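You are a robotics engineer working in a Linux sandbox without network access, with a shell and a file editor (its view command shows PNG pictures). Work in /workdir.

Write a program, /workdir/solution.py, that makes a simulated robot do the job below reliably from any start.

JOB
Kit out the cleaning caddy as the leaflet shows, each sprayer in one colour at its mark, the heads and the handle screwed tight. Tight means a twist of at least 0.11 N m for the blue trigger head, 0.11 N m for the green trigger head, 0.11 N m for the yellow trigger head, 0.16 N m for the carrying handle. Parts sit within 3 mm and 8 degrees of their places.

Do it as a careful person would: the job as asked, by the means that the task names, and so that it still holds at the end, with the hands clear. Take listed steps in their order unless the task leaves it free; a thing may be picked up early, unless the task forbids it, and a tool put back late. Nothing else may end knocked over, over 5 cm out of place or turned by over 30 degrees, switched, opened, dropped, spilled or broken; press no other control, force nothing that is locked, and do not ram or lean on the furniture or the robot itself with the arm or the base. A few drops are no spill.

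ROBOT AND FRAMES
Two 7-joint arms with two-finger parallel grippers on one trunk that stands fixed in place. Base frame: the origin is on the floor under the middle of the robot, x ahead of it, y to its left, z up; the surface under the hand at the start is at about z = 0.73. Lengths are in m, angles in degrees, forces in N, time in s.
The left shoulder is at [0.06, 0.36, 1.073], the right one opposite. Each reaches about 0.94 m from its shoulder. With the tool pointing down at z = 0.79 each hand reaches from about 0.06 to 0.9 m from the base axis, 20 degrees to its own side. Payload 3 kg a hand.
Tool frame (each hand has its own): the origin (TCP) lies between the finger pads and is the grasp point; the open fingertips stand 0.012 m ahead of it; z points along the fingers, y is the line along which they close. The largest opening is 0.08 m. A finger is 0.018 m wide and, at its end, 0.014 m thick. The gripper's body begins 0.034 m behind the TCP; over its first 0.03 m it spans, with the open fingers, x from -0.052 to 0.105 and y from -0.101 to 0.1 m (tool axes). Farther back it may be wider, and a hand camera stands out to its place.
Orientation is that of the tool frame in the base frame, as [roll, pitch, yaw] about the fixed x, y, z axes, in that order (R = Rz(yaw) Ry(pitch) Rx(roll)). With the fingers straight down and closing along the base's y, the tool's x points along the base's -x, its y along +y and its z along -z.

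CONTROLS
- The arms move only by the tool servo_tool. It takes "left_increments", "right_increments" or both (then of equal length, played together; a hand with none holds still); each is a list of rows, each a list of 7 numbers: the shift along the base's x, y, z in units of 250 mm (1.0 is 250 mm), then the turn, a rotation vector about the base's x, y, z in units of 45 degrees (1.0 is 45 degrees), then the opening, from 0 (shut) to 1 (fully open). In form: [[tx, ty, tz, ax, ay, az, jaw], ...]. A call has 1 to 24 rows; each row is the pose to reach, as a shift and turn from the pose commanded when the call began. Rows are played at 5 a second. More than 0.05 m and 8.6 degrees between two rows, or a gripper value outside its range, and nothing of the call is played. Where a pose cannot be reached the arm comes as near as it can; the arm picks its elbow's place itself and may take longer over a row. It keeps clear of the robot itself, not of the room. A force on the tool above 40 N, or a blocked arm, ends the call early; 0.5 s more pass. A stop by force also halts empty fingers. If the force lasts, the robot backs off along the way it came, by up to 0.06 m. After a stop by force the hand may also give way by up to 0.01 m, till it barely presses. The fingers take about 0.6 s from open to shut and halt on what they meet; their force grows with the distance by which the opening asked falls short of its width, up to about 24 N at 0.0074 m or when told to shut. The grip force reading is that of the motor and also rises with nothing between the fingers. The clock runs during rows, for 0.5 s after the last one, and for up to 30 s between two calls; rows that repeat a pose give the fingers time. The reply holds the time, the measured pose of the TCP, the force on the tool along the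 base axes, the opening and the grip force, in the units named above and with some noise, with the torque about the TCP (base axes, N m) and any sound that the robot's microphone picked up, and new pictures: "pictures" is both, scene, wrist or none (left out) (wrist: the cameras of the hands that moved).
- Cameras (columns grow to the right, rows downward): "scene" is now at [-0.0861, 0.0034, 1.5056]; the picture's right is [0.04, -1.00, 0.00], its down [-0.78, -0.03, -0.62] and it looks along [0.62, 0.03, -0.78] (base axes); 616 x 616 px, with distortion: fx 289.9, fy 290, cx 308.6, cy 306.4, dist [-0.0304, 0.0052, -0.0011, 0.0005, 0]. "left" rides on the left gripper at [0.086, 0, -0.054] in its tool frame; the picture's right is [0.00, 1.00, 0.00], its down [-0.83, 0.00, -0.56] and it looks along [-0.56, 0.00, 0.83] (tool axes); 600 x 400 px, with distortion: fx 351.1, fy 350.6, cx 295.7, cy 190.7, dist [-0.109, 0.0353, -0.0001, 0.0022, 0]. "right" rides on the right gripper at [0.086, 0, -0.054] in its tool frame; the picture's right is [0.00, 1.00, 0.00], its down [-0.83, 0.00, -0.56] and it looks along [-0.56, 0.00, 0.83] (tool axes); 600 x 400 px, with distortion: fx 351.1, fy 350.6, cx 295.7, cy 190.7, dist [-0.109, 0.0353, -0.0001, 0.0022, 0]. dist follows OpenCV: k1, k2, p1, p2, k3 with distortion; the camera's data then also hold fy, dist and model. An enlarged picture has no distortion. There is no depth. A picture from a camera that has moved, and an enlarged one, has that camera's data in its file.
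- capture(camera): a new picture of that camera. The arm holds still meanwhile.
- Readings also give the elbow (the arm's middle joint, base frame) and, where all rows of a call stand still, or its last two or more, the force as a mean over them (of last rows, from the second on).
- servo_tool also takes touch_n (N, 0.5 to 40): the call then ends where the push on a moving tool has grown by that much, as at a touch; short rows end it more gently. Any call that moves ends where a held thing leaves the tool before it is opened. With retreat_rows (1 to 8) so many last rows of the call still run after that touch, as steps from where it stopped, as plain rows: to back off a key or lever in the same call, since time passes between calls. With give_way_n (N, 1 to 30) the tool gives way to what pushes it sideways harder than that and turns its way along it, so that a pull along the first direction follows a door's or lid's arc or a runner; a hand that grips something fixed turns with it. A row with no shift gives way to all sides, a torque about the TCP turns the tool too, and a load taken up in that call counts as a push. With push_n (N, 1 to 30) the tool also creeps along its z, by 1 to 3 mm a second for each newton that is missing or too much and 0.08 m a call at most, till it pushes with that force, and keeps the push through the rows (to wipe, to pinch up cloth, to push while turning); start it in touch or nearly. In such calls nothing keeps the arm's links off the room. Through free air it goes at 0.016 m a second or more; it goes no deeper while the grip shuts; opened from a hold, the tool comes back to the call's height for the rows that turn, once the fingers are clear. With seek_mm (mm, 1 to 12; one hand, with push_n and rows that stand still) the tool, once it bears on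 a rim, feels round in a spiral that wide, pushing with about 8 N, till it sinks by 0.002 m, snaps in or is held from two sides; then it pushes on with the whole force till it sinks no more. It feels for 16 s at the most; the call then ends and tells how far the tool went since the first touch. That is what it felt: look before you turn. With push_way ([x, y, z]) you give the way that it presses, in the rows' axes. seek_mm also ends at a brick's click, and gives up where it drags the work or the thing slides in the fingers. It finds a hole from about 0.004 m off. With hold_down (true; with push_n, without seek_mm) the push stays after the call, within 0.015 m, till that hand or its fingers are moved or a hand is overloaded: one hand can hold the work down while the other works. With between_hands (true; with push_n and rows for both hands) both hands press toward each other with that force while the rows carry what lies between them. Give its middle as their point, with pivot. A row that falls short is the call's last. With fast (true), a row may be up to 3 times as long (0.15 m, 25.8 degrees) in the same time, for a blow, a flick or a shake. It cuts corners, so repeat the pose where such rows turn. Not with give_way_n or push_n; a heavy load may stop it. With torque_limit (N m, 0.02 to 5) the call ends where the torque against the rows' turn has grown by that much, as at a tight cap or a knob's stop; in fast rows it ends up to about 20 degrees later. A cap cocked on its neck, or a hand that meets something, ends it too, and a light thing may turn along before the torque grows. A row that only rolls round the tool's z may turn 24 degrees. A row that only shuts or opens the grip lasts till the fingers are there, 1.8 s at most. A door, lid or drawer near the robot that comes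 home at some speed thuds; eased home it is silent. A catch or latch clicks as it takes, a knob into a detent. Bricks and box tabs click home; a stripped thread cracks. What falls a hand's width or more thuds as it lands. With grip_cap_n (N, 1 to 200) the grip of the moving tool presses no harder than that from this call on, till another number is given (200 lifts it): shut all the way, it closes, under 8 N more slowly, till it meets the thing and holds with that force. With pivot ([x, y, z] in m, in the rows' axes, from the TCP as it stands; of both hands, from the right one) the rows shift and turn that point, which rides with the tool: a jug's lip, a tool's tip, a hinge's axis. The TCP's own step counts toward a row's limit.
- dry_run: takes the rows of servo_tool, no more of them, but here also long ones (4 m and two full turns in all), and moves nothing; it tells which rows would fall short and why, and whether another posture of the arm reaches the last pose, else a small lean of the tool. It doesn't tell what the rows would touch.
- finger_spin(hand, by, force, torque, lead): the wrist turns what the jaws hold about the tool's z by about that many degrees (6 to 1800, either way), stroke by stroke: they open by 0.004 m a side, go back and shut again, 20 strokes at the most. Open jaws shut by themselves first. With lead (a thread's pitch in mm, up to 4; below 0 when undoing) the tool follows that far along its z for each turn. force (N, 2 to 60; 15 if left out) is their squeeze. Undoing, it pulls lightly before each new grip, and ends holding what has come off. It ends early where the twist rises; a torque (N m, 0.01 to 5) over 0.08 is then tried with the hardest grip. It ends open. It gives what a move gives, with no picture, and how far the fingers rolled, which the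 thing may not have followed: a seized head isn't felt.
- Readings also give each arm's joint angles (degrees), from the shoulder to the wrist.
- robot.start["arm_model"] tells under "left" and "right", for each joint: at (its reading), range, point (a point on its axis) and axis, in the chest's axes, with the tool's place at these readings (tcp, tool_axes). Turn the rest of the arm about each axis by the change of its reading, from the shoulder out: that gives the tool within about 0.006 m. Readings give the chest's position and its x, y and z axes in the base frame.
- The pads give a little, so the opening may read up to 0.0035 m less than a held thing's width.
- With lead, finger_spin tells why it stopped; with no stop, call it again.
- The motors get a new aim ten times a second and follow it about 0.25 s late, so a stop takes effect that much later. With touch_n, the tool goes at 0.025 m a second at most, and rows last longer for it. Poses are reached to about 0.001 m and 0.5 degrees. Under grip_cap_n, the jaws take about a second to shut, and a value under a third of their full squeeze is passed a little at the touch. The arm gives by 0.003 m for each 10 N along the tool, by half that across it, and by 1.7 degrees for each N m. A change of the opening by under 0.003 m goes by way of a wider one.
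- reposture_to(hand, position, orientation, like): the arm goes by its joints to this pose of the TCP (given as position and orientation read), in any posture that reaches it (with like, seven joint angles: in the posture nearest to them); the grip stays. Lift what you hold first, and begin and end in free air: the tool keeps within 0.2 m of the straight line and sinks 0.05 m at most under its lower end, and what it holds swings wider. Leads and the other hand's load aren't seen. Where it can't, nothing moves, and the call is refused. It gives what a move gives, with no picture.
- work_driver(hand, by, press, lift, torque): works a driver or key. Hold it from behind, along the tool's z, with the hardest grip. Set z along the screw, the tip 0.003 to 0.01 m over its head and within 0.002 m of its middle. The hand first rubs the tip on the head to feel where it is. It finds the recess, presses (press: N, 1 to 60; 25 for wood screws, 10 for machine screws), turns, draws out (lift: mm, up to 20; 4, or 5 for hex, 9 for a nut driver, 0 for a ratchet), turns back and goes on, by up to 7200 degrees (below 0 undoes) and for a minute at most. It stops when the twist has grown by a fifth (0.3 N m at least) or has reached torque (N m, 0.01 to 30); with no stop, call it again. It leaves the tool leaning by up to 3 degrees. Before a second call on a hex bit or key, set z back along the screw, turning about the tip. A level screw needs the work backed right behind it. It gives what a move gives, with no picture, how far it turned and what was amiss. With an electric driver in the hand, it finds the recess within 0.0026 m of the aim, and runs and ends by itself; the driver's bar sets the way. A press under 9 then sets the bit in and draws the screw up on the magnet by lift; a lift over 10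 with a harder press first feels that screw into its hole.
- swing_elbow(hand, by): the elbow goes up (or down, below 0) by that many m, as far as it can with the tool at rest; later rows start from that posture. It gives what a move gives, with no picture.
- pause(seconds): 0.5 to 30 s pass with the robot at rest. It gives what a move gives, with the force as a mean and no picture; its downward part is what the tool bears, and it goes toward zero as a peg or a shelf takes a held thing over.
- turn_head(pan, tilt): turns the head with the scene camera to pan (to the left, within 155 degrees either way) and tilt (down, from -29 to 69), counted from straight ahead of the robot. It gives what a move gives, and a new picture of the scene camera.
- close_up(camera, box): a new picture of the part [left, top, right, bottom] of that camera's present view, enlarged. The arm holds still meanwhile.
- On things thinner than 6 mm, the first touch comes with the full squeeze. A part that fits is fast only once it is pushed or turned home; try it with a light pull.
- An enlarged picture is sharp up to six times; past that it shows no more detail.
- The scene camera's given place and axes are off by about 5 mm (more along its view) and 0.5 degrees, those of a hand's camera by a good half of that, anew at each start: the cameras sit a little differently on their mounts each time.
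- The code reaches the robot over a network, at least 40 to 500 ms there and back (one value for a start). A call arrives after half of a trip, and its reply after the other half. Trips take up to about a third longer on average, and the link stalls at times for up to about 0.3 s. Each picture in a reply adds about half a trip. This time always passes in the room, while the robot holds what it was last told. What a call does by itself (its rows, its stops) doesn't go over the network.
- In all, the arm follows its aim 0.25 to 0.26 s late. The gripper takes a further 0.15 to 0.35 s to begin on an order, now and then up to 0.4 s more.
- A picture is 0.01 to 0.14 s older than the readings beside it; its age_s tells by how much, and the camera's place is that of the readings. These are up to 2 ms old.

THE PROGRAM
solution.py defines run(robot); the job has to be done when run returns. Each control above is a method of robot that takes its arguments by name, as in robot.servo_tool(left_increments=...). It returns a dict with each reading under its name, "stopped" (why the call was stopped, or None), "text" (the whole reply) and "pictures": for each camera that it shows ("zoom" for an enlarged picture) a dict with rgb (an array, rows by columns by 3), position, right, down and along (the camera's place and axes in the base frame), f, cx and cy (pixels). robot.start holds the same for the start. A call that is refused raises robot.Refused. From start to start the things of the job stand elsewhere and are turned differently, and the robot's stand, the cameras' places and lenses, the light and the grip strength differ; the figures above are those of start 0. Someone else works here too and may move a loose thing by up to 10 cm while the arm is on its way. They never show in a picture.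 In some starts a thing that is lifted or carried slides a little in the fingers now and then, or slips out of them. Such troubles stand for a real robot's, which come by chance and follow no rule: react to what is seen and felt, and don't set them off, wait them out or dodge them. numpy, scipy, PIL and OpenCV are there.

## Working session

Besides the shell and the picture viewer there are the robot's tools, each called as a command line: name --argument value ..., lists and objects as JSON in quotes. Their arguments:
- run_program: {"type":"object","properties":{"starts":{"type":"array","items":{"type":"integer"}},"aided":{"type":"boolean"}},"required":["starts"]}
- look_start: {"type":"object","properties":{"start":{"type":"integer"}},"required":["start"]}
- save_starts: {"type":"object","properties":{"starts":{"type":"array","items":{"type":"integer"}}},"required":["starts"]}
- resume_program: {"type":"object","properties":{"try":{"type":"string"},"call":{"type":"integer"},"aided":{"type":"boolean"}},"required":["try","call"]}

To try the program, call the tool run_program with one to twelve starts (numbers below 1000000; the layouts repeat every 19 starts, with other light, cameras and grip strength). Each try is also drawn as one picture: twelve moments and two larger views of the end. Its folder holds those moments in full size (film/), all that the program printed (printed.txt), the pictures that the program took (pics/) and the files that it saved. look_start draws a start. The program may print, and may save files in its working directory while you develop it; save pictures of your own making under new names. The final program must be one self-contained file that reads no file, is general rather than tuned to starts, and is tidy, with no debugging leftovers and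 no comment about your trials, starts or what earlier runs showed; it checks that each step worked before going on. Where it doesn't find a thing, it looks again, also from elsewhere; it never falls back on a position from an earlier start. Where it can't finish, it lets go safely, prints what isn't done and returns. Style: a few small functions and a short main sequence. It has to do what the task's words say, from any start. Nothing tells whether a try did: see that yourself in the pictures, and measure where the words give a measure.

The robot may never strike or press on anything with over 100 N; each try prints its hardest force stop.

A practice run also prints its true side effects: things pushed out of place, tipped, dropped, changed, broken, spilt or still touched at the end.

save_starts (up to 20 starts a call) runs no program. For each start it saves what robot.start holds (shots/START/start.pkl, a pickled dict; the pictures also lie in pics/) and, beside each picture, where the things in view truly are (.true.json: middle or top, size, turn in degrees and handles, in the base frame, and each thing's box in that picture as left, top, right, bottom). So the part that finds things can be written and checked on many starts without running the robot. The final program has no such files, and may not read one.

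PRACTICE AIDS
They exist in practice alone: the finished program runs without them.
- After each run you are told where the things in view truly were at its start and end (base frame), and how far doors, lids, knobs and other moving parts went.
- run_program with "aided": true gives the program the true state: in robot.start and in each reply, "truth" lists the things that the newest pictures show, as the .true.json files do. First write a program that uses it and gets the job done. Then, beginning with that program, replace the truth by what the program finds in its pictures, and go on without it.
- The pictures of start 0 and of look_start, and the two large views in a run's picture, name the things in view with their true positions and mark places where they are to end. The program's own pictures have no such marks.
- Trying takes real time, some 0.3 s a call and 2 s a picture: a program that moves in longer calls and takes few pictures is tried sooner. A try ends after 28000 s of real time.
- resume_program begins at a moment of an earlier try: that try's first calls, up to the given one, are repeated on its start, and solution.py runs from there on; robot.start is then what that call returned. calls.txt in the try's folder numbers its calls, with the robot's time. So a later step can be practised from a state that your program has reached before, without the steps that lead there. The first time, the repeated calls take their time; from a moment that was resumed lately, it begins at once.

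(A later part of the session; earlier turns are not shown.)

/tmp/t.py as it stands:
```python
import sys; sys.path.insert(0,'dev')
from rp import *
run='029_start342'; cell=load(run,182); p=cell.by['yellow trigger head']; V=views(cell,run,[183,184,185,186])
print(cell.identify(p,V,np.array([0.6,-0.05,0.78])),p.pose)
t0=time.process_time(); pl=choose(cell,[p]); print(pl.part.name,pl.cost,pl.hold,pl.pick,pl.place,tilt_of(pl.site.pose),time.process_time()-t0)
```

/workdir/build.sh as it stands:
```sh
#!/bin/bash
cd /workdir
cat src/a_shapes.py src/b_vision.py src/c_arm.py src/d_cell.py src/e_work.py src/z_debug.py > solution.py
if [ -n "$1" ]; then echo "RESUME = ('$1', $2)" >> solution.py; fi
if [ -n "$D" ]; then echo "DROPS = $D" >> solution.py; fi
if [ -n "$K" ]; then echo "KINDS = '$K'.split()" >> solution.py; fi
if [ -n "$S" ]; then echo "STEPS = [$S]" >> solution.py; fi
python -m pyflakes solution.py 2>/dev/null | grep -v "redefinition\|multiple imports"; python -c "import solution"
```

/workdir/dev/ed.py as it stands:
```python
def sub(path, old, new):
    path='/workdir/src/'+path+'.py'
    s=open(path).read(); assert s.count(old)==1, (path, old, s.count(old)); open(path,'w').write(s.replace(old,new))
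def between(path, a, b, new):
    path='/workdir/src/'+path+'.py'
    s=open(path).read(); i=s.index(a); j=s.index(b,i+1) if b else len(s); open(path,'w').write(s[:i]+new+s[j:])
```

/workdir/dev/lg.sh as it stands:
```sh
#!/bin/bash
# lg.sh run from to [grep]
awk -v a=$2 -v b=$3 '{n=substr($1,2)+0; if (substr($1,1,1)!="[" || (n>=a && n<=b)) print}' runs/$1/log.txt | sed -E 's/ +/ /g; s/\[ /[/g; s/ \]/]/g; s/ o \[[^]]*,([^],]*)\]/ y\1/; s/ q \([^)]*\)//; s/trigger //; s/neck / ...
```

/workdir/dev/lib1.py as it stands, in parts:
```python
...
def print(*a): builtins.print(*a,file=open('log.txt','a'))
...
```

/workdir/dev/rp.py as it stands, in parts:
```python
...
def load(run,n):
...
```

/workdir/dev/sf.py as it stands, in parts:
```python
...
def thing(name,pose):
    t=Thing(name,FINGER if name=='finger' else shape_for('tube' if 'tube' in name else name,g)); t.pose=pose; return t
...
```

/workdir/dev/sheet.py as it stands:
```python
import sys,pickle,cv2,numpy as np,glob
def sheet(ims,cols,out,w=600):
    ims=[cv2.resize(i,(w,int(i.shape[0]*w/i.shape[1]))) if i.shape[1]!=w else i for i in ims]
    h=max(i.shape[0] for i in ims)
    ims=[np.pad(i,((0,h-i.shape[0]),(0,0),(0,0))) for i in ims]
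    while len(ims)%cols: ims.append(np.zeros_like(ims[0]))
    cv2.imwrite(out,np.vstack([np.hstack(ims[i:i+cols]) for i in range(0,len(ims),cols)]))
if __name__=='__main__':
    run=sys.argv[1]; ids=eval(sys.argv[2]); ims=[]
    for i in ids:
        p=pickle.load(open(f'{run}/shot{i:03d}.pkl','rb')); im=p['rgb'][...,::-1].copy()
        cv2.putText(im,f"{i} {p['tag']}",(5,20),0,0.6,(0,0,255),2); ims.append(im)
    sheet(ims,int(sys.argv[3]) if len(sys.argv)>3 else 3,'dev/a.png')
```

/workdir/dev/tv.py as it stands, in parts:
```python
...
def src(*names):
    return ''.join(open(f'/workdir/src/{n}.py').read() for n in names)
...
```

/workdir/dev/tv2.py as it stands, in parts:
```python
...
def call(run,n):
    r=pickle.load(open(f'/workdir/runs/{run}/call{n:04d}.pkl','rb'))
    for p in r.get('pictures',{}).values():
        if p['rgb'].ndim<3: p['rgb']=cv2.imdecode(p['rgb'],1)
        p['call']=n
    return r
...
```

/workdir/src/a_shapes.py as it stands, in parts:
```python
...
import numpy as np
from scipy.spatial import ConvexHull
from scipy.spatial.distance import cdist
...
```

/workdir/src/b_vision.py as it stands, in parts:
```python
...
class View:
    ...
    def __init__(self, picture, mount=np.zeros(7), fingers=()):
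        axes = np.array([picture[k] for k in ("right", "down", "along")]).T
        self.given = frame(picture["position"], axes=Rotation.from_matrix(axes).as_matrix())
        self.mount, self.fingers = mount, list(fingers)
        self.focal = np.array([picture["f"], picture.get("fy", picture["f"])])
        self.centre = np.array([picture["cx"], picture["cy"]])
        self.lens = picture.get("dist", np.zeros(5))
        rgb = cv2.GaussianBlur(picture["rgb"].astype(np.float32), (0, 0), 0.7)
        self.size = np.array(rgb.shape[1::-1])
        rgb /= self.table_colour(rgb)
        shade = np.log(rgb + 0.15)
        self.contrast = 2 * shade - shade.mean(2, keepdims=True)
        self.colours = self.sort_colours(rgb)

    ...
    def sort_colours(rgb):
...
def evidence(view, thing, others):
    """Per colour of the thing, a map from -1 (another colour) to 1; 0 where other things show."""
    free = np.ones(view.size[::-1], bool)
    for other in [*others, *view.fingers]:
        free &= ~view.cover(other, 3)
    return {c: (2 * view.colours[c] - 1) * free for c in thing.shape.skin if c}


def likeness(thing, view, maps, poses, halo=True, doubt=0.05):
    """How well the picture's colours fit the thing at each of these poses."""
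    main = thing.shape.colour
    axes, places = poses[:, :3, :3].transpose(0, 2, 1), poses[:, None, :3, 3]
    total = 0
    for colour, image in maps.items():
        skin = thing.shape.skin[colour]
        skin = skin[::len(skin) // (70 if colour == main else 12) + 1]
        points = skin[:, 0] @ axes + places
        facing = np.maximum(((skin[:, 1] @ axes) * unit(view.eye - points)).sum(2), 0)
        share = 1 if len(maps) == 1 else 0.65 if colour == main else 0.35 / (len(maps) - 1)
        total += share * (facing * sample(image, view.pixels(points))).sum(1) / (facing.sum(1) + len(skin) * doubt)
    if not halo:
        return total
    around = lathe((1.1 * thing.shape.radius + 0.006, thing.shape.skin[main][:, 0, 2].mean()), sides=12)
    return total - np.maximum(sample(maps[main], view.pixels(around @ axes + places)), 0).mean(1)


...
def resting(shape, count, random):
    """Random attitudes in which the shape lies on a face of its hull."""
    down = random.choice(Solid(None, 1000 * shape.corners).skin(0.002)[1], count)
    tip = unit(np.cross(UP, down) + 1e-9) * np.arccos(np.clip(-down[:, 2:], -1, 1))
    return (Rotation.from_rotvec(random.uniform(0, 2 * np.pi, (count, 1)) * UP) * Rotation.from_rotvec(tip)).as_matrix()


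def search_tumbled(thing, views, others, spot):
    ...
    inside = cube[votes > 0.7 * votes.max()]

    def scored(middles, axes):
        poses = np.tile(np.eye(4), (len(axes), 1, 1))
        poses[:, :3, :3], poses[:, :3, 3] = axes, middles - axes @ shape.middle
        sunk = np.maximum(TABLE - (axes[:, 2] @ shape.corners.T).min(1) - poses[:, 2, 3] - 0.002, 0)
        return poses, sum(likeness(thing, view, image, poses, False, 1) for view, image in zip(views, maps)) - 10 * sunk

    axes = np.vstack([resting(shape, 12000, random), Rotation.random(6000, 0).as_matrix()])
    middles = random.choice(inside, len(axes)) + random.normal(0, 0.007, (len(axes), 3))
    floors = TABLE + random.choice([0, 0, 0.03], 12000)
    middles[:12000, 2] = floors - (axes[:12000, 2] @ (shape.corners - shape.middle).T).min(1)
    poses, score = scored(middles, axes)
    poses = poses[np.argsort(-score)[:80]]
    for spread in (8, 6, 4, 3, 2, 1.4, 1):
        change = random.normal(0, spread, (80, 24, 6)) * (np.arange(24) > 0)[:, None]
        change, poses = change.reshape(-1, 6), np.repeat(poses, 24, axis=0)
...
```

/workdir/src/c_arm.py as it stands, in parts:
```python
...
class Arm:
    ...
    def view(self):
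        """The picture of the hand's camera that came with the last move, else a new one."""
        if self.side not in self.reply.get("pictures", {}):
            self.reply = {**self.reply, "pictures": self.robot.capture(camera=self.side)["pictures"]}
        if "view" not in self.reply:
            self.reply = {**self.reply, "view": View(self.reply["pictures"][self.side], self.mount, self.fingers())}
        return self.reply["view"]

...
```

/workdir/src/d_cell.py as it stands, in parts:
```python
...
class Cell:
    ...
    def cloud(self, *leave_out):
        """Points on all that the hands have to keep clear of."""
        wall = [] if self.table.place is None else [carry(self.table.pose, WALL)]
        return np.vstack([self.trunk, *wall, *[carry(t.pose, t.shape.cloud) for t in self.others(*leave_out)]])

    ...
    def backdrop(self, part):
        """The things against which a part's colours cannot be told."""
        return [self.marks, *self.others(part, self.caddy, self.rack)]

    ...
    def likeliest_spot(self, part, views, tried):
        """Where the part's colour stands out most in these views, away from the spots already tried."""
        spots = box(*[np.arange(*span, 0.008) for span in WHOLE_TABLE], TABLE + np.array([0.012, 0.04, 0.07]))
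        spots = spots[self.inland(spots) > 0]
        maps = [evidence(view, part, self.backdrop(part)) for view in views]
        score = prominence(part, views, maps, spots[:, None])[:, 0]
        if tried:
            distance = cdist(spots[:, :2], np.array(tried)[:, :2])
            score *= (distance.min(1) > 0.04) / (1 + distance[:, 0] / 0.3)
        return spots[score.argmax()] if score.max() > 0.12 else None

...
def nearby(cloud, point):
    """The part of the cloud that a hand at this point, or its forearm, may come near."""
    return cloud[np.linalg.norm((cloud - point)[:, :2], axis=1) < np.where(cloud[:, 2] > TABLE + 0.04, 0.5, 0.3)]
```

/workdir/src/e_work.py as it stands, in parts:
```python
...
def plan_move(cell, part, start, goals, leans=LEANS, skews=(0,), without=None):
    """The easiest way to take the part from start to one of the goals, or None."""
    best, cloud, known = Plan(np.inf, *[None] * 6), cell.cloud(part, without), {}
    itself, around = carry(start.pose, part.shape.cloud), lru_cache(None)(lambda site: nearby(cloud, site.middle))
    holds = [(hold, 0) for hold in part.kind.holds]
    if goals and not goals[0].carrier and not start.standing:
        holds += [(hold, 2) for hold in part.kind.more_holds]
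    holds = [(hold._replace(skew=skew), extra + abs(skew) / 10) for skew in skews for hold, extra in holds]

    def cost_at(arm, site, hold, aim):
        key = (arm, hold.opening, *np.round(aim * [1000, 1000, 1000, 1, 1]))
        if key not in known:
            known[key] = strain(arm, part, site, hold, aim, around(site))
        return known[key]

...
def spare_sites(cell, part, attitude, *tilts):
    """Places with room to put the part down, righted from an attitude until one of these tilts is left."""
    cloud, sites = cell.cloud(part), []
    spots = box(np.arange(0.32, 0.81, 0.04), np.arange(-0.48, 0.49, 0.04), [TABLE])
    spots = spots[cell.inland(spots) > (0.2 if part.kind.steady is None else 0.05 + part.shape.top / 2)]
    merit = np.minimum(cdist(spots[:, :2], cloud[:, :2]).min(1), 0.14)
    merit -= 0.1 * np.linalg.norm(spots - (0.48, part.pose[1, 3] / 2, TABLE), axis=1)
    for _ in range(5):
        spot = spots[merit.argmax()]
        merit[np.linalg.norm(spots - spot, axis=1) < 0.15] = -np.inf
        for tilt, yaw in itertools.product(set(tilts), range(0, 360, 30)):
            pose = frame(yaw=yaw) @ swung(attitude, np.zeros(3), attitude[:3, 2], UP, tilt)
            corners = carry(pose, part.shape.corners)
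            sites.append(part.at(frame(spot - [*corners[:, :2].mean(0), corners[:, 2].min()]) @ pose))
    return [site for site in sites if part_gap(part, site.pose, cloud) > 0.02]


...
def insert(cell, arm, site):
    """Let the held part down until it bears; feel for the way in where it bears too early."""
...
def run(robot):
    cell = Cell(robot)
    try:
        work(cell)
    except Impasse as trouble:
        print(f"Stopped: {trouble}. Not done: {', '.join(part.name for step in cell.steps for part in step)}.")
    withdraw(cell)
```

run_program --starts '[400,401,402,403,404,405,406,407,408,409]'

```text
start 400: the program ran to its end; ended at 684 s after 224 calls; force stops 0; side effects: none; picture: runs/030_start400/film.png
truly, at the start (base frame, m): cleaning caddy middle [0.439, 0.038, 0.751], turned -6.0 degrees; blue-banded bottle middle [0.602, 0.206, 0.782], turned 107.0 degrees; blue neck ring middle [0.324, 0.37, 0.734], turned -81.0 degrees; dip tube middle [0.63, 0.467, 0.797], turned -118.0 degrees; green-banded bottle middle [0.395, 0.4, 0.782], turned 131.0 degrees; green neck ring middle [0.387, 0.192, 0.734], turned -138.0 degrees; dip tube middle [0.606, 0.423, 0.797], turned -118.0 degrees; yellow-banded bottle middle [0.398, 0.3, 0.782], turned 2.0 degrees; yellow neck ring middle [0.477, 0.174, 0.734], turned 62.0 degrees; dip tube middle [0.582, 0.379, 0.797], turned -118.0 degrees; pumice block middle [0.577, -0.155, 0.748], turned -90.0 degrees; round scrubbing brush middle [0.597, -0.276, 0.76], turned 79.0 degrees; small orange funnel middle [0.492, -0.313, 0.759], turned -177.0 degrees; blue trigger head middle [0.49, -0.135, 0.756], turned -29.0 degrees; green trigger head middle [0.343, -0.309, 0.756], turned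 -159.0 degrees; yellow trigger head middle [0.362, -0.118, 0.756], turned -165.0 degrees
truly, at the end (base frame, m): cleaning caddy middle [0.439, 0.036, 0.751], turned -6.0 degrees; blue-banded bottle middle [0.343, 0.086, 0.79], turned 81.0 degrees; blue neck ring middle [0.343, 0.086, 0.82], turned -86.0 degrees; green-banded bottle middle [0.443, 0.076, 0.79], turned 82.0 degrees; green neck ring middle [0.443, 0.076, 0.82], turned -144.0 degrees; dip tube middle [0.443, 0.075, 0.803], turned -114.0 degrees; yellow-banded bottle middle [0.542, 0.065, 0.79], turned -9.0 degrees; yellow neck ring middle [0.542, 0.065, 0.82], turned 66.0 degrees; dip tube middle [0.344, 0.086, 0.803], turned -129.0 degrees; pumice block middle [0.335, 0.006, 0.756], turned -6.0 degrees; round scrubbing brush middle [0.544, -0.015, 0.768], turned 150.0 degrees; small orange funnel middle [0.484, -0.016, 0.789], turned -176.0 degrees; blue trigger head middle [0.335, 0.087, 0.854], turned -6.0 degrees; green trigger head middle [0.434, 0.076, 0.854], turned -6.0 degrees; yellow trigger head middle [0.534, 0.066, 0.854], turned -7.0 degrees; carrying handle middle [0.436, 0.011, 0.838], turned -3.0 degrees
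Setback: the blue neck ring has moved.
Setback: the blue neck ring has moved.

start 401: the program ran to its end; ended at 781 s after 249 calls; force stops 0; side effects: none; picture: runs/030_start401/film.png
truly, at the start (base frame, m): cleaning caddy middle [0.516, -0.039, 0.751], turned -100.0 degrees; blue-banded bottle middle [0.357, 0.102, 0.782], turned 84.0 degrees; blue neck ring middle [0.421, 0.345, 0.734], turned 96.0 degrees; dip tube middle [0.513, 0.284, 0.797], turned -91.0 degrees; green-banded bottle middle [0.681, 0.135, 0.782], turned 67.0 degrees; green neck ring middle [0.309, 0.348, 0.734], turned -97.0 degrees; dip tube middle [0.512, 0.234, 0.797], turned -91.0 degrees; yellow-banded bottle middle [0.361, 0.022, 0.782], turned -144.0 degrees; yellow neck ring middle [0.522, 0.405, 0.734], turned -144.0 degrees; dip tube middle [0.511, 0.184, 0.797], turned -91.0 degrees; pumice block middle [0.366, -0.275, 0.748], turned -47.0 degrees; round scrubbing brush middle [0.326, -0.162, 0.76], turned 108.0 degrees; small orange funnel middle [0.459, -0.425, 0.759], turned 83.0 degrees; blue trigger head middle [0.324, -0.375, 0.756], turned 143.0 degrees; green trigger head middle [0.338, -0.466, 0.756], turned 156.0 degrees; yellow trigger head middle [0.452, -0.276, 0.756], turned -25.0 degrees
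truly, at the end (base frame, m): cleaning caddy middle [0.516, -0.04, 0.751], turned -99.0 degrees; blue-banded bottle middle [0.572, 0.052, 0.79], turned 78.0 degrees; blue neck ring middle [0.571, 0.052, 0.82], turned 96.0 degrees; green-banded bottle middle [0.555, -0.046, 0.79], turned 78.0 degrees; green neck ring middle [0.555, -0.046, 0.82], turned -58.0 degrees; yellow-banded bottle middle [0.539, -0.145, 0.79], turned 168.0 degrees; yellow neck ring middle [0.538, -0.145, 0.82], turned -156.0 degrees; dip tube middle [0.571, 0.052, 0.803], turned -88.0 degrees; pumice block middle [0.492, 0.066, 0.756], turned 81.0 degrees; round scrubbing brush middle [0.459, -0.141, 0.768], turned 7.0 degrees; small orange funnel middle [0.461, -0.082, 0.789], turned -149.0 degrees; blue trigger head middle [0.573, 0.061, 0.854], turned -101.0 degrees; green trigger head middle [0.557, -0.038, 0.854], turned -101.0 degrees; yellow trigger head middle [0.54, -0.136, 0.854], turned -99.0 degrees; carrying handle middle [0.491, -0.036, 0.838], turned 81.0 degrees; tube rack middle [0.513, 0.271, 0.783], turned -91.0 degrees

start 402: the program ran to its end; ended at 737 s after 238 calls; force stops 0; side effects: none; picture: runs/030_start402/film.png
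truly, at the start (base frame, m): cleaning caddy middle [0.452, -0.004, 0.751], turned 97.0 degrees; blue-banded bottle middle [0.649, 0.155, 0.782], turned 58.0 degrees; blue neck ring middle [0.309, 0.353, 0.734], turned 146.0 degrees; dip tube middle [0.599, 0.368, 0.797], turned -93.0 degrees; green-banded bottle middle [0.686, 0.268, 0.782], turned 102.0 degrees; green neck ring middle [0.449, 0.502, 0.734], turned -132.0 degrees; dip tube middle [0.596, 0.318, 0.797], turned -93.0 degrees; yellow-banded bottle middle [0.386, 0.405, 0.782], turned -20.0 degrees; yellow neck ring middle [0.415, 0.286, 0.734], turned -7.0 degrees; dip tube middle [0.593, 0.268, 0.797], turned -93.0 degrees; pumice block middle [0.546, -0.394, 0.748], turned -50.0 degrees; round scrubbing brush middle [0.638, 0.035, 0.76], turned 87.0 degrees; small orange funnel middle [0.673, -0.392, 0.759], turned -92.0 degrees; blue trigger head middle [0.349, -0.254, 0.756], turned 103.0 degrees; green trigger head middle [0.407, -0.38, 0.756], turned 156.0 degrees; yellow trigger head middle [0.457, -0.244, 0.756], turned 40.0 degrees
truly, at the end (base frame, m): cleaning caddy middle [0.448, -0.002, 0.751], turned 97.0 degrees; blue-banded bottle middle [0.421, -0.106, 0.79], turned 5.0 degrees; blue neck ring middle [0.421, -0.106, 0.82], turned 134.0 degrees; green-banded bottle middle [0.408, -0.007, 0.79], turned 94.0 degrees; green neck ring middle [0.408, -0.007, 0.82], turned -130.0 degrees; dip tube middle [0.408, -0.007, 0.803], turned -100.0 degrees; yellow-banded bottle middle [0.395, 0.092, 0.79], turned 4.0 degrees; yellow neck ring middle [0.395, 0.092, 0.82], turned -23.0 degrees; dip tube middle [0.421, -0.106, 0.803], turned -98.0 degrees; pumice block middle [0.501, -0.097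, 0.756], turned -83.0 degrees; round scrubbing brush middle [0.472, 0.111, 0.768], turned -147.0 degrees; small orange funnel middle [0.487, 0.053, 0.789], turned 50.0 degrees; blue trigger head middle [0.422, -0.115, 0.854], turned 97.0 degrees; green trigger head middle [0.409, -0.016, 0.854], turned 97.0 degrees; yellow trigger head middle [0.396, 0.083, 0.854], turned 98.0 degrees; carrying handle middle [0.472, 0.001, 0.838], turned 99.0 degrees
Setback: the arm fell short.

start 403: the program ran to its end; ended at 693 s after 231 calls; force stops 0; side effects: none; picture: runs/030_start403/film.png
truly, at the start (base frame, m): cleaning caddy middle [0.504, 0.053, 0.751], turned -175.0 degrees; blue-banded bottle middle [0.561, 0.204, 0.782], turned -114.0 degrees; blue neck ring middle [0.445, 0.5, 0.734], turned -87.0 degrees; dip tube middle [0.599, 0.472, 0.797], turned -119.0 degrees; green-banded bottle middle [0.778, 0.334, 0.782], turned 91.0 degrees; green neck ring middle [0.7, 0.148, 0.734], turned 3.0 degrees; dip tube middle [0.574, 0.428, 0.797], turned -119.0 degrees; yellow-banded bottle middle [0.372, 0.436, 0.782], turned 66.0 degrees; yellow neck ring middle [0.479, 0.256, 0.734], turned 64.0 degrees; dip tube middle [0.549, 0.384, 0.797], turned -119.0 degrees; pumice block middle [0.533, -0.201, 0.748], turned 104.0 degrees; round scrubbing brush middle [0.634, -0.374, 0.76], turned 21.0 degrees; small orange funnel middle [0.458, -0.367, 0.759], turned -161.0 degrees; blue trigger head middle [0.448, -0.207, 0.756], turned 148.0 degrees; green trigger head middle [0.453, -0.285, 0.756], turned 23.0 degrees; yellow trigger head middle [0.41, -0.132, 0.756], turned 15.0 degrees
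truly, at the end (base frame, m): cleaning caddy middle [0.504, 0.055, 0.751], turned -175.0 degrees; blue-banded bottle middle [0.608, 0.024, 0.79], turned -88.0 degrees; blue neck ring middle [0.608, 0.024, 0.82], turned -88.0 degrees; dip tube middle [0.408, 0.006, 0.803], turned -117.0 degrees; green-banded bottle middle [0.508, 0.015, 0.79], turned 92.0 degrees; green neck ring middle [0.508, 0.015, 0.82], turned -41.0 degrees; dip tube middle [0.508, 0.015, 0.803], turned -118.0 degrees; yellow-banded bottle middle [0.408, 0.007, 0.79], turned 92.0 degrees; yellow neck ring middle [0.408, 0.006, 0.82], turned 66.0 degrees; dip tube middle [0.608, 0.024, 0.803], turned -118.0 degrees; pumice block middle [0.6, 0.104, 0.756], turned 4.0 degrees; round scrubbing brush middle [0.392, 0.085, 0.768], turned 11.0 degrees; small orange funnel middle [0.45, 0.098, 0.789], turned -105.0 degrees; blue trigger head middle [0.616, 0.025, 0.854], turned -176.0 degrees; green trigger head middle [0.517, 0.016, 0.854], turned -177.0 degrees; yellow trigger head middle [0.417, 0.007, 0.854], turned -175.0 degrees

start 404: the program ran to its end; ended at 792 s after 256 calls; force stops 0; side effects: none; picture: runs/030_start404/film.png
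truly, at the start (base frame, m): cleaning caddy middle [0.503, -0.01, 0.751], turned 149.0 degrees; blue-banded bottle middle [0.36, 0.363, 0.782], turned 2.0 degrees; blue neck ring middle [0.316, 0.245, 0.734], turned 93.0 degrees; dip tube middle [0.51, 0.322, 0.797], turned -123.0 degrees; green-banded bottle middle [0.378, 0.478, 0.782], turned 36.0 degrees; green neck ring middle [0.606, 0.414, 0.734], turned -8.0 degrees; dip tube middle [0.482, 0.281, 0.797], turned -123.0 degrees; yellow-banded bottle middle [0.261, -0.025, 0.782], turned -24.0 degrees; yellow neck ring middle [0.267, 0.311, 0.734], turned 143.0 degrees; dip tube middle [0.455, 0.239, 0.797], turned -123.0 degrees; pumice block middle [0.382, -0.241, 0.748], turned -84.0 degrees; round scrubbing brush middle [0.38, -0.349, 0.76], turned -100.0 degrees; small orange funnel middle [0.474, -0.336, 0.759], turned 86.0 degrees; blue trigger head middle [0.272, -0.294, 0.756], turned -103.0 degrees; green trigger head middle [0.421, -0.51, 0.756], turned -51.0 degrees; yellow trigger head middle [0.279, -0.137, 0.756], turned 122.0 degrees
truly, at the end (base frame, m): cleaning caddy middle [0.503, -0.01, 0.751], turned 149.0 degrees; blue-banded bottle middle [0.569, -0.096, 0.79], turned -34.0 degrees; blue neck ring middle [0.568, -0.096, 0.82], turned 87.0 degrees; dip tube middle [0.398, 0.008, 0.803], turned -124.0 degrees; green-banded bottle middle [0.483, -0.044, 0.79], turned 56.0 degrees; green neck ring middle [0.483, -0.044, 0.82], turned -13.0 degrees; dip tube middle [0.483, -0.044, 0.803], turned -123.0 degrees; yellow-banded bottle middle [0.397, 0.007, 0.79], turned -34.0 degrees; yellow neck ring middle [0.397, 0.008, 0.82], turned 168.0 degrees; dip tube middle [0.568, -0.096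, 0.803], turned -125.0 degrees; pumice block middle [0.61, -0.028, 0.755], turned 149.0 degrees; round scrubbing brush middle [0.43, 0.081, 0.768], turned 31.0 degrees; small orange funnel middle [0.484, 0.055, 0.789], turned -143.0 degrees; blue trigger head middle [0.576, -0.1, 0.854], turned 149.0 degrees; green trigger head middle [0.49, -0.049, 0.854], turned 150.0 degrees; yellow trigger head middle [0.405, 0.002, 0.854], turned 148.0 degrees
Setback: stopped in row 11 (left hand): the held thing left the tool; the commanded pose is now the measured one.
Setback: the funnel has moved.

start 405: the program ran to its end; ended at 720 s after 242 calls; force stops 0; side effects: none; picture: runs/030_start405/film.png
truly, at the start (base frame, m): cleaning caddy middle [0.478, -0.104, 0.751], turned -5.0 degrees; blue-banded bottle middle [0.668, 0.304, 0.782], turned -145.0 degrees; blue neck ring middle [0.52, 0.375, 0.734], turned 118.0 degrees; dip tube middle [0.574, 0.254, 0.797], turned -103.0 degrees; green-banded bottle middle [0.34, 0.106, 0.782], turned -166.0 degrees; green neck ring middle [0.341, 0.185, 0.734], turned -131.0 degrees; dip tube middle [0.563, 0.206, 0.797], turned -103.0 degrees; yellow-banded bottle middle [0.462, 0.081, 0.782], turned 96.0 degrees; yellow neck ring middle [0.315, 0.315, 0.734], turned 101.0 degrees; dip tube middle [0.552, 0.157, 0.797], turned -103.0 degrees; pumice block middle [0.684, -0.388, 0.748], turned 70.0 degrees; round scrubbing brush middle [0.547, -0.308, 0.76], turned 141.0 degrees; small orange funnel middle [0.473, -0.477, 0.759], turned 133.0 degrees; blue trigger head middle [0.34, -0.362, 0.756], turned 14.0 degrees; green trigger head middle [0.372, -0.517, 0.756], turned -76.0 degrees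; yellow trigger head middle [0.336, -0.291, 0.756], turned 10.0 degrees
truly, at the end (base frame, m): cleaning caddy middle [0.477, -0.106, 0.751], turned -6.0 degrees; blue-banded bottle middle [0.382, -0.056, 0.79], turned 171.0 degrees; blue neck ring middle [0.382, -0.056, 0.82], turned 110.0 degrees; green-banded bottle middle [0.481, -0.066, 0.79], turned 171.0 degrees; green neck ring middle [0.481, -0.065, 0.82], turned -139.0 degrees; dip tube middle [0.481, -0.066, 0.803], turned -99.0 degrees; yellow-banded bottle middle [0.581, -0.076, 0.79], turned 81.0 degrees; yellow neck ring middle [0.58, -0.076, 0.82], turned 95.0 degrees; dip tube middle [0.382, -0.055, 0.803], turned -100.0 degrees; pumice block middle [0.374, -0.135, 0.756], turned 174.0 degrees; round scrubbing brush middle [0.582, -0.155, 0.768], turned 165.0 degrees; small orange funnel middle [0.523, -0.158, 0.789], turned 126.0 degrees; blue trigger head middle [0.373, -0.055, 0.854], turned -5.0 degrees; green trigger head middle [0.472, -0.065, 0.854], turned -7.0 degrees; yellow trigger head middle [0.572, -0.075, 0.854], turned -6.0 degrees; carrying handle middle [0.475, -0.13, 0.838], turned 175.0 degrees

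start 406: the program ran to its end; ended at 808 s after 231 calls; force stops 0; side effects: none; picture: runs/030_start406/film.png
truly, at the start (base frame, m): cleaning caddy middle [0.393, -0.003, 0.751], turned 2.0 degrees; blue-banded bottle middle [0.259, 0.426, 0.782], turned -87.0 degrees; blue neck ring middle [0.426, 0.468, 0.734], turned 20.0 degrees; dip tube middle [0.531, 0.406, 0.797], turned -93.0 degrees; green-banded bottle middle [0.638, 0.304, 0.782], turned -171.0 degrees; green neck ring middle [0.51, 0.18, 0.734], turned -6.0 degrees; dip tube middle [0.528, 0.356, 0.797], turned -93.0 degrees; yellow-banded bottle middle [0.313, 0.209, 0.782], turned 158.0 degrees; yellow neck ring middle [0.361, 0.375, 0.734], turned 65.0 degrees; dip tube middle [0.526, 0.306, 0.797], turned -93.0 degrees; pumice block middle [0.614, 0.014, 0.748], turned 152.0 degrees; round scrubbing brush middle [0.519, -0.398, 0.76], turned -46.0 degrees; small orange funnel middle [0.641, -0.262, 0.759], turned 173.0 degrees; blue trigger head middle [0.41, -0.243, 0.756], turned 180.0 degrees; green trigger head middle [0.326, -0.323, 0.756], turned 36.0 degrees; yellow trigger head middle [0.306, -0.212, 0.756], turned -56.0 degrees
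truly, at the end (base frame, m): cleaning caddy middle [0.393, -0.004, 0.751], turned 2.0 degrees; blue-banded bottle middle [0.292, 0.034, 0.79], turned -91.0 degrees; blue neck ring middle [0.291, 0.034, 0.82], turned 18.0 degrees; green-banded bottle middle [0.392, 0.036, 0.79], turned -180.0 degrees; green neck ring middle [0.392, 0.036, 0.82], turned -9.0 degrees; dip tube middle [0.391, 0.036, 0.803], turned -88.0 degrees; yellow-banded bottle middle [0.491, 0.039, 0.79], turned 179.0 degrees; yellow neck ring middle [0.492, 0.039, 0.82], turned 62.0 degrees; dip tube middle [0.291, 0.033, 0.803], turned -105.0 degrees; pumice block middle [0.293, -0.047, 0.756], turned -179.0 degrees; round scrubbing brush middle [0.503, -0.04, 0.768], turned 0.0 degrees; small orange funnel middle [0.444, -0.049, 0.789], turned -168.0 degrees; blue trigger head middle [0.283, 0.033, 0.854], turned 2.0 degrees; green trigger head middle [0.383, 0.036, 0.854], turned 4.0 degrees; yellow trigger head middle [0.483, 0.039, 0.854], turned 2.0 degrees; carrying handle middle [0.393, -0.029, 0.838], turned -176.0 degrees

start 407: the program did not end by itself; ended at 48 s after 18 calls; force stops 0; side effects: none; picture: runs/030_start407/film.png
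truly, at the start (base frame, m): cleaning caddy middle [0.442, 0.089, 0.751], turned -95.0 degrees; blue-banded bottle middle [0.433, 0.612, 0.782], turned -110.0 degrees; blue neck ring middle [0.352, 0.559, 0.734], turned 111.0 degrees; dip tube middle [0.537, 0.423, 0.797], turned -86.0 degrees; green-banded bottle middle [0.63, 0.338, 0.782], turned 114.0 degrees; green neck ring middle [0.453, 0.443, 0.734], turned -177.0 degrees; dip tube middle [0.541, 0.373, 0.797], turned -86.0 degrees; yellow-banded bottle middle [0.391, 0.297, 0.782], turned -174.0 degrees; yellow neck ring middle [0.303, 0.336, 0.734], turned 62.0 degrees; dip tube middle [0.544, 0.323, 0.797], turned -86.0 degrees; pumice block middle [0.497, -0.25, 0.748], turned 5.0 degrees; round scrubbing brush middle [0.419, -0.4, 0.76], turned -130.0 degrees; small orange funnel middle [0.312, -0.146, 0.759], turned 138.0 degrees; blue trigger head middle [0.445, -0.14, 0.756], turned 76.0 degrees; green trigger head middle [0.438, -0.321, 0.756], turned 8.0 degrees; yellow trigger head middle [0.294, -0.042, 0.756], turned -177.0 degrees
truly, at the end (base frame, m): cleaning caddy middle [0.442, 0.089, 0.751], turned -95.0 degrees; blue-banded bottle middle [0.433, 0.612, 0.782], turned -110.0 degrees; blue neck ring middle [0.352, 0.559, 0.734], turned 111.0 degrees; dip tube middle [0.537, 0.423, 0.797], turned -86.0 degrees; green-banded bottle middle [0.63, 0.338, 0.782], turned 114.0 degrees; green neck ring middle [0.453, 0.443, 0.734], turned -177.0 degrees; dip tube middle [0.541, 0.373, 0.797], turned -86.0 degrees; yellow-banded bottle middle [0.391, 0.297, 0.782], turned -174.0 degrees; yellow neck ring middle [0.303, 0.336, 0.734], turned 62.0 degrees; dip tube middle [0.544, 0.323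, 0.797], turned -86.0 degrees; pumice block middle [0.497, -0.25, 0.748], turned 5.0 degrees; round scrubbing brush middle [0.419, -0.4, 0.76], turned -130.0 degrees; small orange funnel middle [0.312, -0.146, 0.759], turned 138.0 degrees; blue trigger head middle [0.445, -0.14, 0.756], turned 76.0 degrees; green trigger head middle [0.438, -0.321, 0.756], turned 8.0 degrees; yellow trigger head middle [0.294, -0.042, 0.756], turned -177.0 degrees

start 408: the program ran to its end; ended at 1194 s after 333 calls; force stops 0; side effects: caddy funnel on the floor; picture: runs/030_start408/film.png
truly, at the start (base frame, m): cleaning caddy middle [0.563, 0.003, 0.751], turned -87.0 degrees; blue-banded bottle middle [0.476, 0.22, 0.782], turned 144.0 degrees; blue neck ring middle [0.453, 0.369, 0.734], turned 7.0 degrees; dip tube middle [0.588, 0.396, 0.797], turned -60.0 degrees; green-banded bottle middle [0.369, 0.271, 0.782], turned -62.0 degrees; green neck ring middle [0.43, 0.07, 0.734], turned 22.0 degrees; dip tube middle [0.613, 0.353, 0.797], turned -60.0 degrees; yellow-banded bottle middle [0.699, 0.031, 0.782], turned 76.0 degrees; yellow neck ring middle [0.38, -0.023, 0.734], turned 44.0 degrees; dip tube middle [0.638, 0.309, 0.797], turned -60.0 degrees; pumice block middle [0.795, -0.415, 0.748], turned 32.0 degrees; round scrubbing brush middle [0.517, -0.319, 0.76], turned 163.0 degrees; small orange funnel middle [0.405, -0.103, 0.759], turned -79.0 degrees; blue trigger head middle [0.437, -0.226, 0.756], turned -70.0 degrees; green trigger head middle [0.401, -0.414, 0.756], turned 158.0 degrees; yellow trigger head middle [0.355, -0.33, 0.756], turned 86.0 degrees
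truly, at the end (base frame, m): cleaning caddy middle [0.564, 0.003, 0.751], turned -87.0 degrees; blue-banded bottle middle [0.599, 0.105, 0.79], turned 90.0 degrees; blue neck ring middle [0.599, 0.105, 0.82], turned 4.0 degrees; green-banded bottle middle [0.604, 0.005, 0.79], turned -90.0 degrees; green neck ring middle [0.603, 0.005, 0.82], turned 22.0 degrees; yellow-banded bottle middle [0.608, -0.095, 0.79], turned 89.0 degrees; yellow neck ring middle [0.608, -0.095, 0.82], turned 47.0 degrees; pumice block middle [0.52, 0.101, 0.756], turned 93.0 degrees; round scrubbing brush middle [0.529, -0.108, 0.768], turned -14.0 degrees; small orange funnel middle [-0.292, -0.279, 0.029], turned -92.0 degrees; blue trigger head middle [0.599, 0.114, 0.854], turned -88.0 degrees; green trigger head middle [0.603, 0.014, 0.854], turned -88.0 degrees; yellow trigger head middle [0.608, -0.086, 0.854], turned -88.0 degrees; carrying handle middle [0.539, 0.002, 0.838], turned -87.0 degrees; tube rack middle [0.613, 0.354, 0.783], turned -61.0 degrees
Setback: stopped in row 16 (right hand): the held thing left the tool; the commanded pose is now the measured one.
Setback: stopped in row 17 (left hand): the held thing left the tool; the commanded pose is now the measured one.
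Stopped: the funnel is nowhere to be seen. Not done: funnel.

start 409: the program ran to its end; ended at 650 s after 217 calls; force stops 0; side effects: none; picture: runs/030_start409/film.png
truly, at the start (base frame, m): cleaning caddy middle [0.589, -0.071, 0.751], turned 8.0 degrees; blue-banded bottle middle [0.608, 0.083, 0.782], turned 82.0 degrees; blue neck ring middle [0.597, 0.451, 0.734], turned -128.0 degrees; dip tube middle [0.767, 0.215, 0.797], turned -118.0 degrees; green-banded bottle middle [0.89, 0.275, 0.782], turned -110.0 degrees; green neck ring middle [0.512, 0.115, 0.734], turned 146.0 degrees; dip tube middle [0.744, 0.171, 0.797], turned -118.0 degrees; yellow-banded bottle middle [0.708, 0.311, 0.782], turned 95.0 degrees; yellow neck ring middle [0.485, 0.198, 0.734], turned 54.0 degrees; dip tube middle [0.721, 0.126, 0.797], turned -118.0 degrees; pumice block middle [0.685, -0.348, 0.748], turned 1.0 degrees; round scrubbing brush middle [0.472, -0.448, 0.76], turned 170.0 degrees; small orange funnel middle [0.677, -0.223, 0.759], turned -113.0 degrees; blue trigger head middle [0.484, -0.338, 0.756], turned -17.0 degrees; green trigger head middle [0.685, -0.5, 0.756], turned 24.0 degrees; yellow trigger head middle [0.555, -0.26, 0.756], turned -34.0 degrees
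truly, at the end (base frame, m): cleaning caddy middle [0.587, -0.073, 0.751], turned 8.0 degrees; blue-banded bottle middle [0.483, -0.046, 0.79], turned 96.0 degrees; blue neck ring middle [0.483, -0.046, 0.82], turned -124.0 degrees; dip tube middle [0.681, -0.02, 0.803], turned -115.0 degrees; green-banded bottle middle [0.582, -0.033, 0.79], turned -175.0 degrees; green neck ring middle [0.582, -0.033, 0.82], turned 146.0 degrees; dip tube middle [0.582, -0.033, 0.803], turned -115.0 degrees; yellow-banded bottle middle [0.681, -0.02, 0.79], turned 95.0 degrees; yellow neck ring middle [0.681, -0.02, 0.82], turned 58.0 degrees; dip tube middle [0.483, -0.047, 0.803], turned -115.0 degrees; pumice block middle [0.494, -0.125, 0.756], turned 8.0 degrees; round scrubbing brush middle [0.702, -0.098, 0.768], turned -95.0 degrees; small orange funnel middle [0.643, -0.113, 0.789], turned -93.0 degrees; blue trigger head middle [0.474, -0.047, 0.854], turned 7.0 degrees; green trigger head middle [0.573, -0.034, 0.854], turned 8.0 degrees; yellow trigger head middle [0.672, -0.021, 0.854], turned 8.0 degrees
```

```bash
cd /workdir; ls runs/030_start407; tail -5 runs/030_start407/printed.txt; tail -3 runs/030_start407/calls.txt | cut -c1-300; W=170 dev/lg.sh 030_start407 14 30 | tail -22
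```

```text
call0000.pkl
call0001.pkl
call0002.pkl
call0003.pkl
call0004.pkl
call0005.pkl
call0006.pkl
call0007.pkl
call0008.pkl
call0009.pkl
call0010.pkl
call0011.pkl
call0012.pkl
call0013.pkl
call0014.pkl
call0015.pkl
call0016.pkl
call0017.pkl
call0018.pkl
calls.txt
film
film.png
fits.pkl
log.txt
pics
printed.txt
solution.py
16 41.4 s servo_tool
17 44.6 s servo_tool
18 47.9 s servo_tool
[14 33] R 13 p [0.3668,0.1379,0.9631] y144.8 F [0.2,0.9,0.6] w 80.1 
[14 33] fit caddy 6 q 0.94 d [-0.7 1.3 0.] [0.18 -0.35 -2.49 -0.29 0.32 0.07 -0.11]
[15 39] R 18 p [0.4796,-0.5205,1.0997] y-120.0 F [1.2,-0.6,-0.2] w 80.1 
[16 41] L 11 p [0.4874,0.1642,0.9632] y59.6 F [0.0,0.0,0.0] w 79.8 
[17 45] L 13 p [0.4346,0.0942,0.9617] y144.9 F [1.5,0.5,0.0] w 79.8 
[18 48] L 13 p [0.3843,0.0224,0.9633] y-130.6 F [-0.7,0.7,-0.7] w 79.8 
[18 48] fit caddy 6 q 0.95 d [2.3 0.6 0.] [2.96 -1.96 -2.7 -0.2 0.12 0.05 -0.19]
[18 48] fit caddy 2 q 0.99 d [0. -0. 0.] [0.56 -1.18 10.21 0.01 0.06 -0.04 0.]
[18 48] fit leaflet 14 q 0.91 d [3.9 1.8 0.] 
[18 48] search rack 14 (3.35 3.23 3.14 3.13 2.78)
[18 48] fit rack 14 q 0.88 d [0. 5.1 0.] 
[18 48] search handle 14 (3.89 3.79 3.67 3.61 3.53)
[18 48] fit handle 14 q 0.89 d [0.2 -0.2 0.] 
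[18 48] search blue head 14 (3.69 2.69 1.57 1.39 1.36)
[18 48] fit blue head 14 q 0.86 d [-0. -0.5 0.] 
```

```bash
cd /workdir; for r in 400 402 404 408; do echo == $r; W=190 dev/lg.sh 030_start$r 0 400 "SETBACK|identified| cpu" ; done; W=200 dev/lg.sh 030_start408 0 400 "plan " | tail -5; grep -h cpu runs/030*/log.txt
```

```text
== 400
[45 153] SETBACK the blue ring has moved
[46 157] SETBACK the blue ring has moved
[224 684] cpu 74.79
== 402
[223 689] SETBACK the arm fell short
[238 737] cpu 54.56
== 404
[220 649] SETBACK stopped in row 11 (left hand): the held thing left the tool; the commanded pose is now the measured one
[227 671] identified pumice 0.78 [494.09 -297.4 730.] 0.00 None
[227 671] SETBACK the funnel has moved
[256 792] cpu 79.74
== 408
[210 693] SETBACK stopped in row 16 (right hand): the held thing left the tool; the commanded pose is now the measured one
[254 862] identified brush 0.75 [360.19 -309.64 754.08] 93.20 None
[265 928] identified brush 0.77 [432.1 -240.18 755.93] 94.84 None
[277 977] identified brush 0.88 [636.42 -485.03 730.] 0.00 None
[301 1081] SETBACK stopped in row 17 (left hand): the held thing left the tool; the commanded pose is now the measured one
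[333 1194] cpu 122.58
[254 862] plan brush right 14.95 0.03 [0.33 -0.34 0.75 45.48 12.] [0.44 -0.29 0.75 104.62 11.89] 93.20 93.20 None
[265 928] plan brush right 7.50 0.03 [0.44 -0.29 0.75 -76.6 44.] [0.64 -0.48 0.79 43.4 -40.84] 94.84 10.00 None
[277 977] plan brush right 2.61 0.03 [0.64 -0.49 0.78 45.77 -12.] [0.53 -0.11 0.79 47.47 -12.] 0.00 0.00 caddy
[286 1021] plan pumice right 6.61 0.06 [0.79 -0.41 0.77 121.33 34.] [0.52 0.1 0.78 182.48 34.] 0.00 0.00 caddy
[295 1051] plan funnel left 12.55 0.01 [0.4 -0.1 0.78 -149.26 55.] [0.52 -0.05 0.81 -177.52 55.] 0.00 0.00 caddy
[224 684] cpu 74.79
[249 781] cpu 56.36
[238 737] cpu 54.56
[231 692] cpu 52.91
[256 792] cpu 79.74
[242 720] cpu 59.59
[231 808] cpu 64.57
[333 1194] cpu 122.58
[217 650] cpu 54.54
```

```bash
cd /workdir; cat dev/tv2.py | head -20; free -m; cat > dev/replay.py <<'EOF'
# replay a recorded run offline: replay.py RUN LASTCALL
import sys,resource,time; sys.path.insert(0,'/workdir/dev')
from tv2 import *
exec(src('a_shapes','b_vision','c_arm','d_cell','e_work')); g=globals()
np.set_printoptions(precision=2,suppress=True,linewidth=200)
def note(*a): pass
class Done(Exception): pass
class Replay:
    class Refused(Exception): pass
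    def __init__(s,run,last): s.run,s.n,s.last=run,0,last; s.start=pickle.load(open(f'/workdir/runs/{run}/call0000.pkl','rb'))
    def __getattr__(s,name):
        def f(**k):
            s.n+=1
            if s.n>s.last: raise Done
            return call(s.run,s.n)
        return f
if __name__=='__main__':
    _s=search
    def search(t,*a):
        r=_s(t,*a); print(t.name,resource.getrusage(0).ru_maxrss//1024,'MB',round(time.process_time()),flush=True); return r
    try: run(Replay(sys.argv[1],int(sys.argv[2])))
    except Done: print('done',resource.getrusage(0).ru_maxrss//1024)
EOF
python -X faulthandler dev/replay.py 030_start407 18; ls -la --time-style=full-iso runs/030_start407 | tail -12;  ls -la --time-style=full-iso runs/030_start40[68]/call0000.pkl runs/030_start40[569]/log.txt
```

```text
import sys; sys.path.insert(0,'/workdir/dev')
from tv import *
import sheet,os
def call(run,n):
    r=pickle.load(open(f'/workdir/runs/{run}/call{n:04d}.pkl','rb'))
    for p in r.get('pictures',{}).values():
        if p['rgb'].ndim<3: p['rgb']=cv2.imdecode(p['rgb'],1)
        p['call']=n
    return r
def calls(run): return sorted(int(f[-8:-4]) for f in glob.glob(f'/workdir/runs/{run}/call0*.pkl')+glob.glob(f'/workdir/runs/{run}/call1*.pkl'))
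def pics(run,ns=None):
    out=[]
    for n in (ns or calls(run)[1:]):
        r=call(run,n)
        for c,p in r['pictures'].items(): out.append((n,c,p,r))
    return out
if __name__=='__main__':
    P=pics(sys.argv[1],eval(sys.argv[2]) if len(sys.argv)>2 else None); ims=[]
    for n,c,p,r in P:
        im=p['rgb'][...,::-1].copy(); cv2.putText(im,f'{n} {c}',(5,25),0,0.8,(0,0,255),2); ims.append(im)
               total        used        free      shared  buff/cache   available
Mem:            3984         356        3634          13         221        3628
Swap:              0           0           0
caddy 457 MB 4
leaflet 457 MB 4
rack 457 MB 7
handle 457 MB 8
blue trigger head 506 MB 10
green trigger head 506 MB 13
yellow trigger head 506 MB 15
blue bottle 506 MB 16
green bottle 506 MB 17
yellow bottle 506 MB 19
funnel 506 MB 19
brush 506 MB 20
blue neck ring 506 MB 21
green neck ring 506 MB 22
yellow neck ring 506 MB 22
pumice 506 MB 24
done 506
-rw-r--r--   1 agent agent    3158 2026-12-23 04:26:06.457899334 +0000 call0015.pkl
-rw-r--r--   1 agent agent  324095 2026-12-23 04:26:09.253421754 +0000 call0016.pkl
-rw-r--r--   1 agent agent  303140 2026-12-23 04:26:11.893809522 +0000 call0017.pkl
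-rw-r--r--   1 agent agent  332454 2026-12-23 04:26:14.569684546 +0000 call0018.pkl
-rw-r--r--   1 agent agent     362 1970-01-01 00:00:00.000000000 +0000 calls.txt
drwxr-xr-x   2 agent agent    4096 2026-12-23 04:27:01.965740845 +0000 film
-rw-r--r--   1 agent agent  907339 1970-01-01 00:00:00.000000000 +0000 film.png
-rw-r--r--   1 agent agent   45548 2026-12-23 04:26:35.293739720 +0000 fits.pkl
-rw-r--r--   1 agent agent    2913 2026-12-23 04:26:35.293739720 +0000 log.txt
drwxr-xr-x   2 agent agent    4096 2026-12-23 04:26:14.513322506 +0000 pics
-rw-r--r--   1 agent agent       0 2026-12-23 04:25:26.880805506 +0000 printed.txt
-rw-r--r--   1 agent agent  101257 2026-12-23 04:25:26.288880463 +0000 solution.py
-rw-r--r-- 1 agent agent   56341 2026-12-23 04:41:44.196913807 +0000 runs/030_start405/log.txt
-rw-r--r-- 1 agent agent 2583400 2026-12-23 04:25:05.812993048 +0000 runs/030_start406/call0000.pkl
-rw-r--r-- 1 agent agent   55419 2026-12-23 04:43:18.228032423 +0000 runs/030_start406/log.txt
-rw-r--r-- 1 agent agent 2583398 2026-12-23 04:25:49.809737801 +0000 runs/030_start408/call0000.pkl
-rw-r--r-- 1 agent agent   54266 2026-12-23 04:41:08.695211664 +0000 runs/030_start409/log.txt
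```

```bash
cd /workdir; grep -n "\.colours" src/*.py | cut -c1-140; cat > /tmp/e.py <<'EOF'
import sys; sys.path.insert(0,'dev')
from ed import *
sub('b_vision','self.colours = self.sort_colours(rgb)','self.colours = {name: np.uint8(255 * share) for name, share in self.sort_colours(rgb).items()}')
sub('b_vision','(2 * view.colours[c] - 1) * free','(view.colours[c] / np.float32(127.5) - 1) * free')
sub('b_vision','''    main = thing.shape.colour
    axes, places''','''    if len(poses) > 1000:
        return np.concatenate([likeness(thing, view, maps, some, halo, doubt) for some in np.array_split(poses, 2)])
    main = thing.shape.colour
    axes, places''')
sub('b_vision','''    axes = np.vstack([resting(shape, 12000, random), Rotation.random(6000, 0).as_matrix()])''','''    axes = np.vstack([resting(shape, 12000, random), Rotation.random(6000, 0).as_matrix()])''')
sub('e_work','np.minimum(cdist(spots[:, :2], cloud[:, :2]).min(1), 0.14)','np.minimum(KDTree(cloud[:, :2]).query(spots[:, :2])[0], 0.14)')
sub('a_shapes','from scipy.spatial import ConvexHull','from scipy.spatial import ConvexHull, KDTree')
sub('e_work','lru_cache(None)(lambda site: nearby(cloud, site.middle))','lru_cache(None)(lambda *spot: nearby(cloud, spot))')
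sub('e_work','around(site))','around(*np.round(site.middle / 0.04) * 0.04))')
sub('d_cell','''        maps = [evidence(view, part, self.backdrop(part)) for view in views]
        score = prominence''','''        maps = (evidence(view, part, self.backdrop(part)) for view in views)
        score = prominence''')
EOF
python /tmp/e.py; ./build.sh; python /tmp/t.py 030_start408 260;  python dev/replay.py 030_start409 300 | tail -2
```

```text
src/b_vision.py:33:        self.colours = self.sort_colours(rgb)
src/b_vision.py:235:    return {c: (2 * view.colours[c] - 1) * free for c in thing.shape.skin if c}
base 88
View  9 + 29
View  42 + 46
search caddy 59 + 42
snap caddy 59 + 12
Setback: stopped in row 16 (right hand): the held thing left the tool; the commanded pose is now the measured one.
search_tumbled brush 31 + 10
search_tumbled brush 202 + 64
plan_move  15 + 5
done 405
{'zoom': (616, 616, 3)}
yellow neck ring 261 MB 32
pumice 261 MB 34
```

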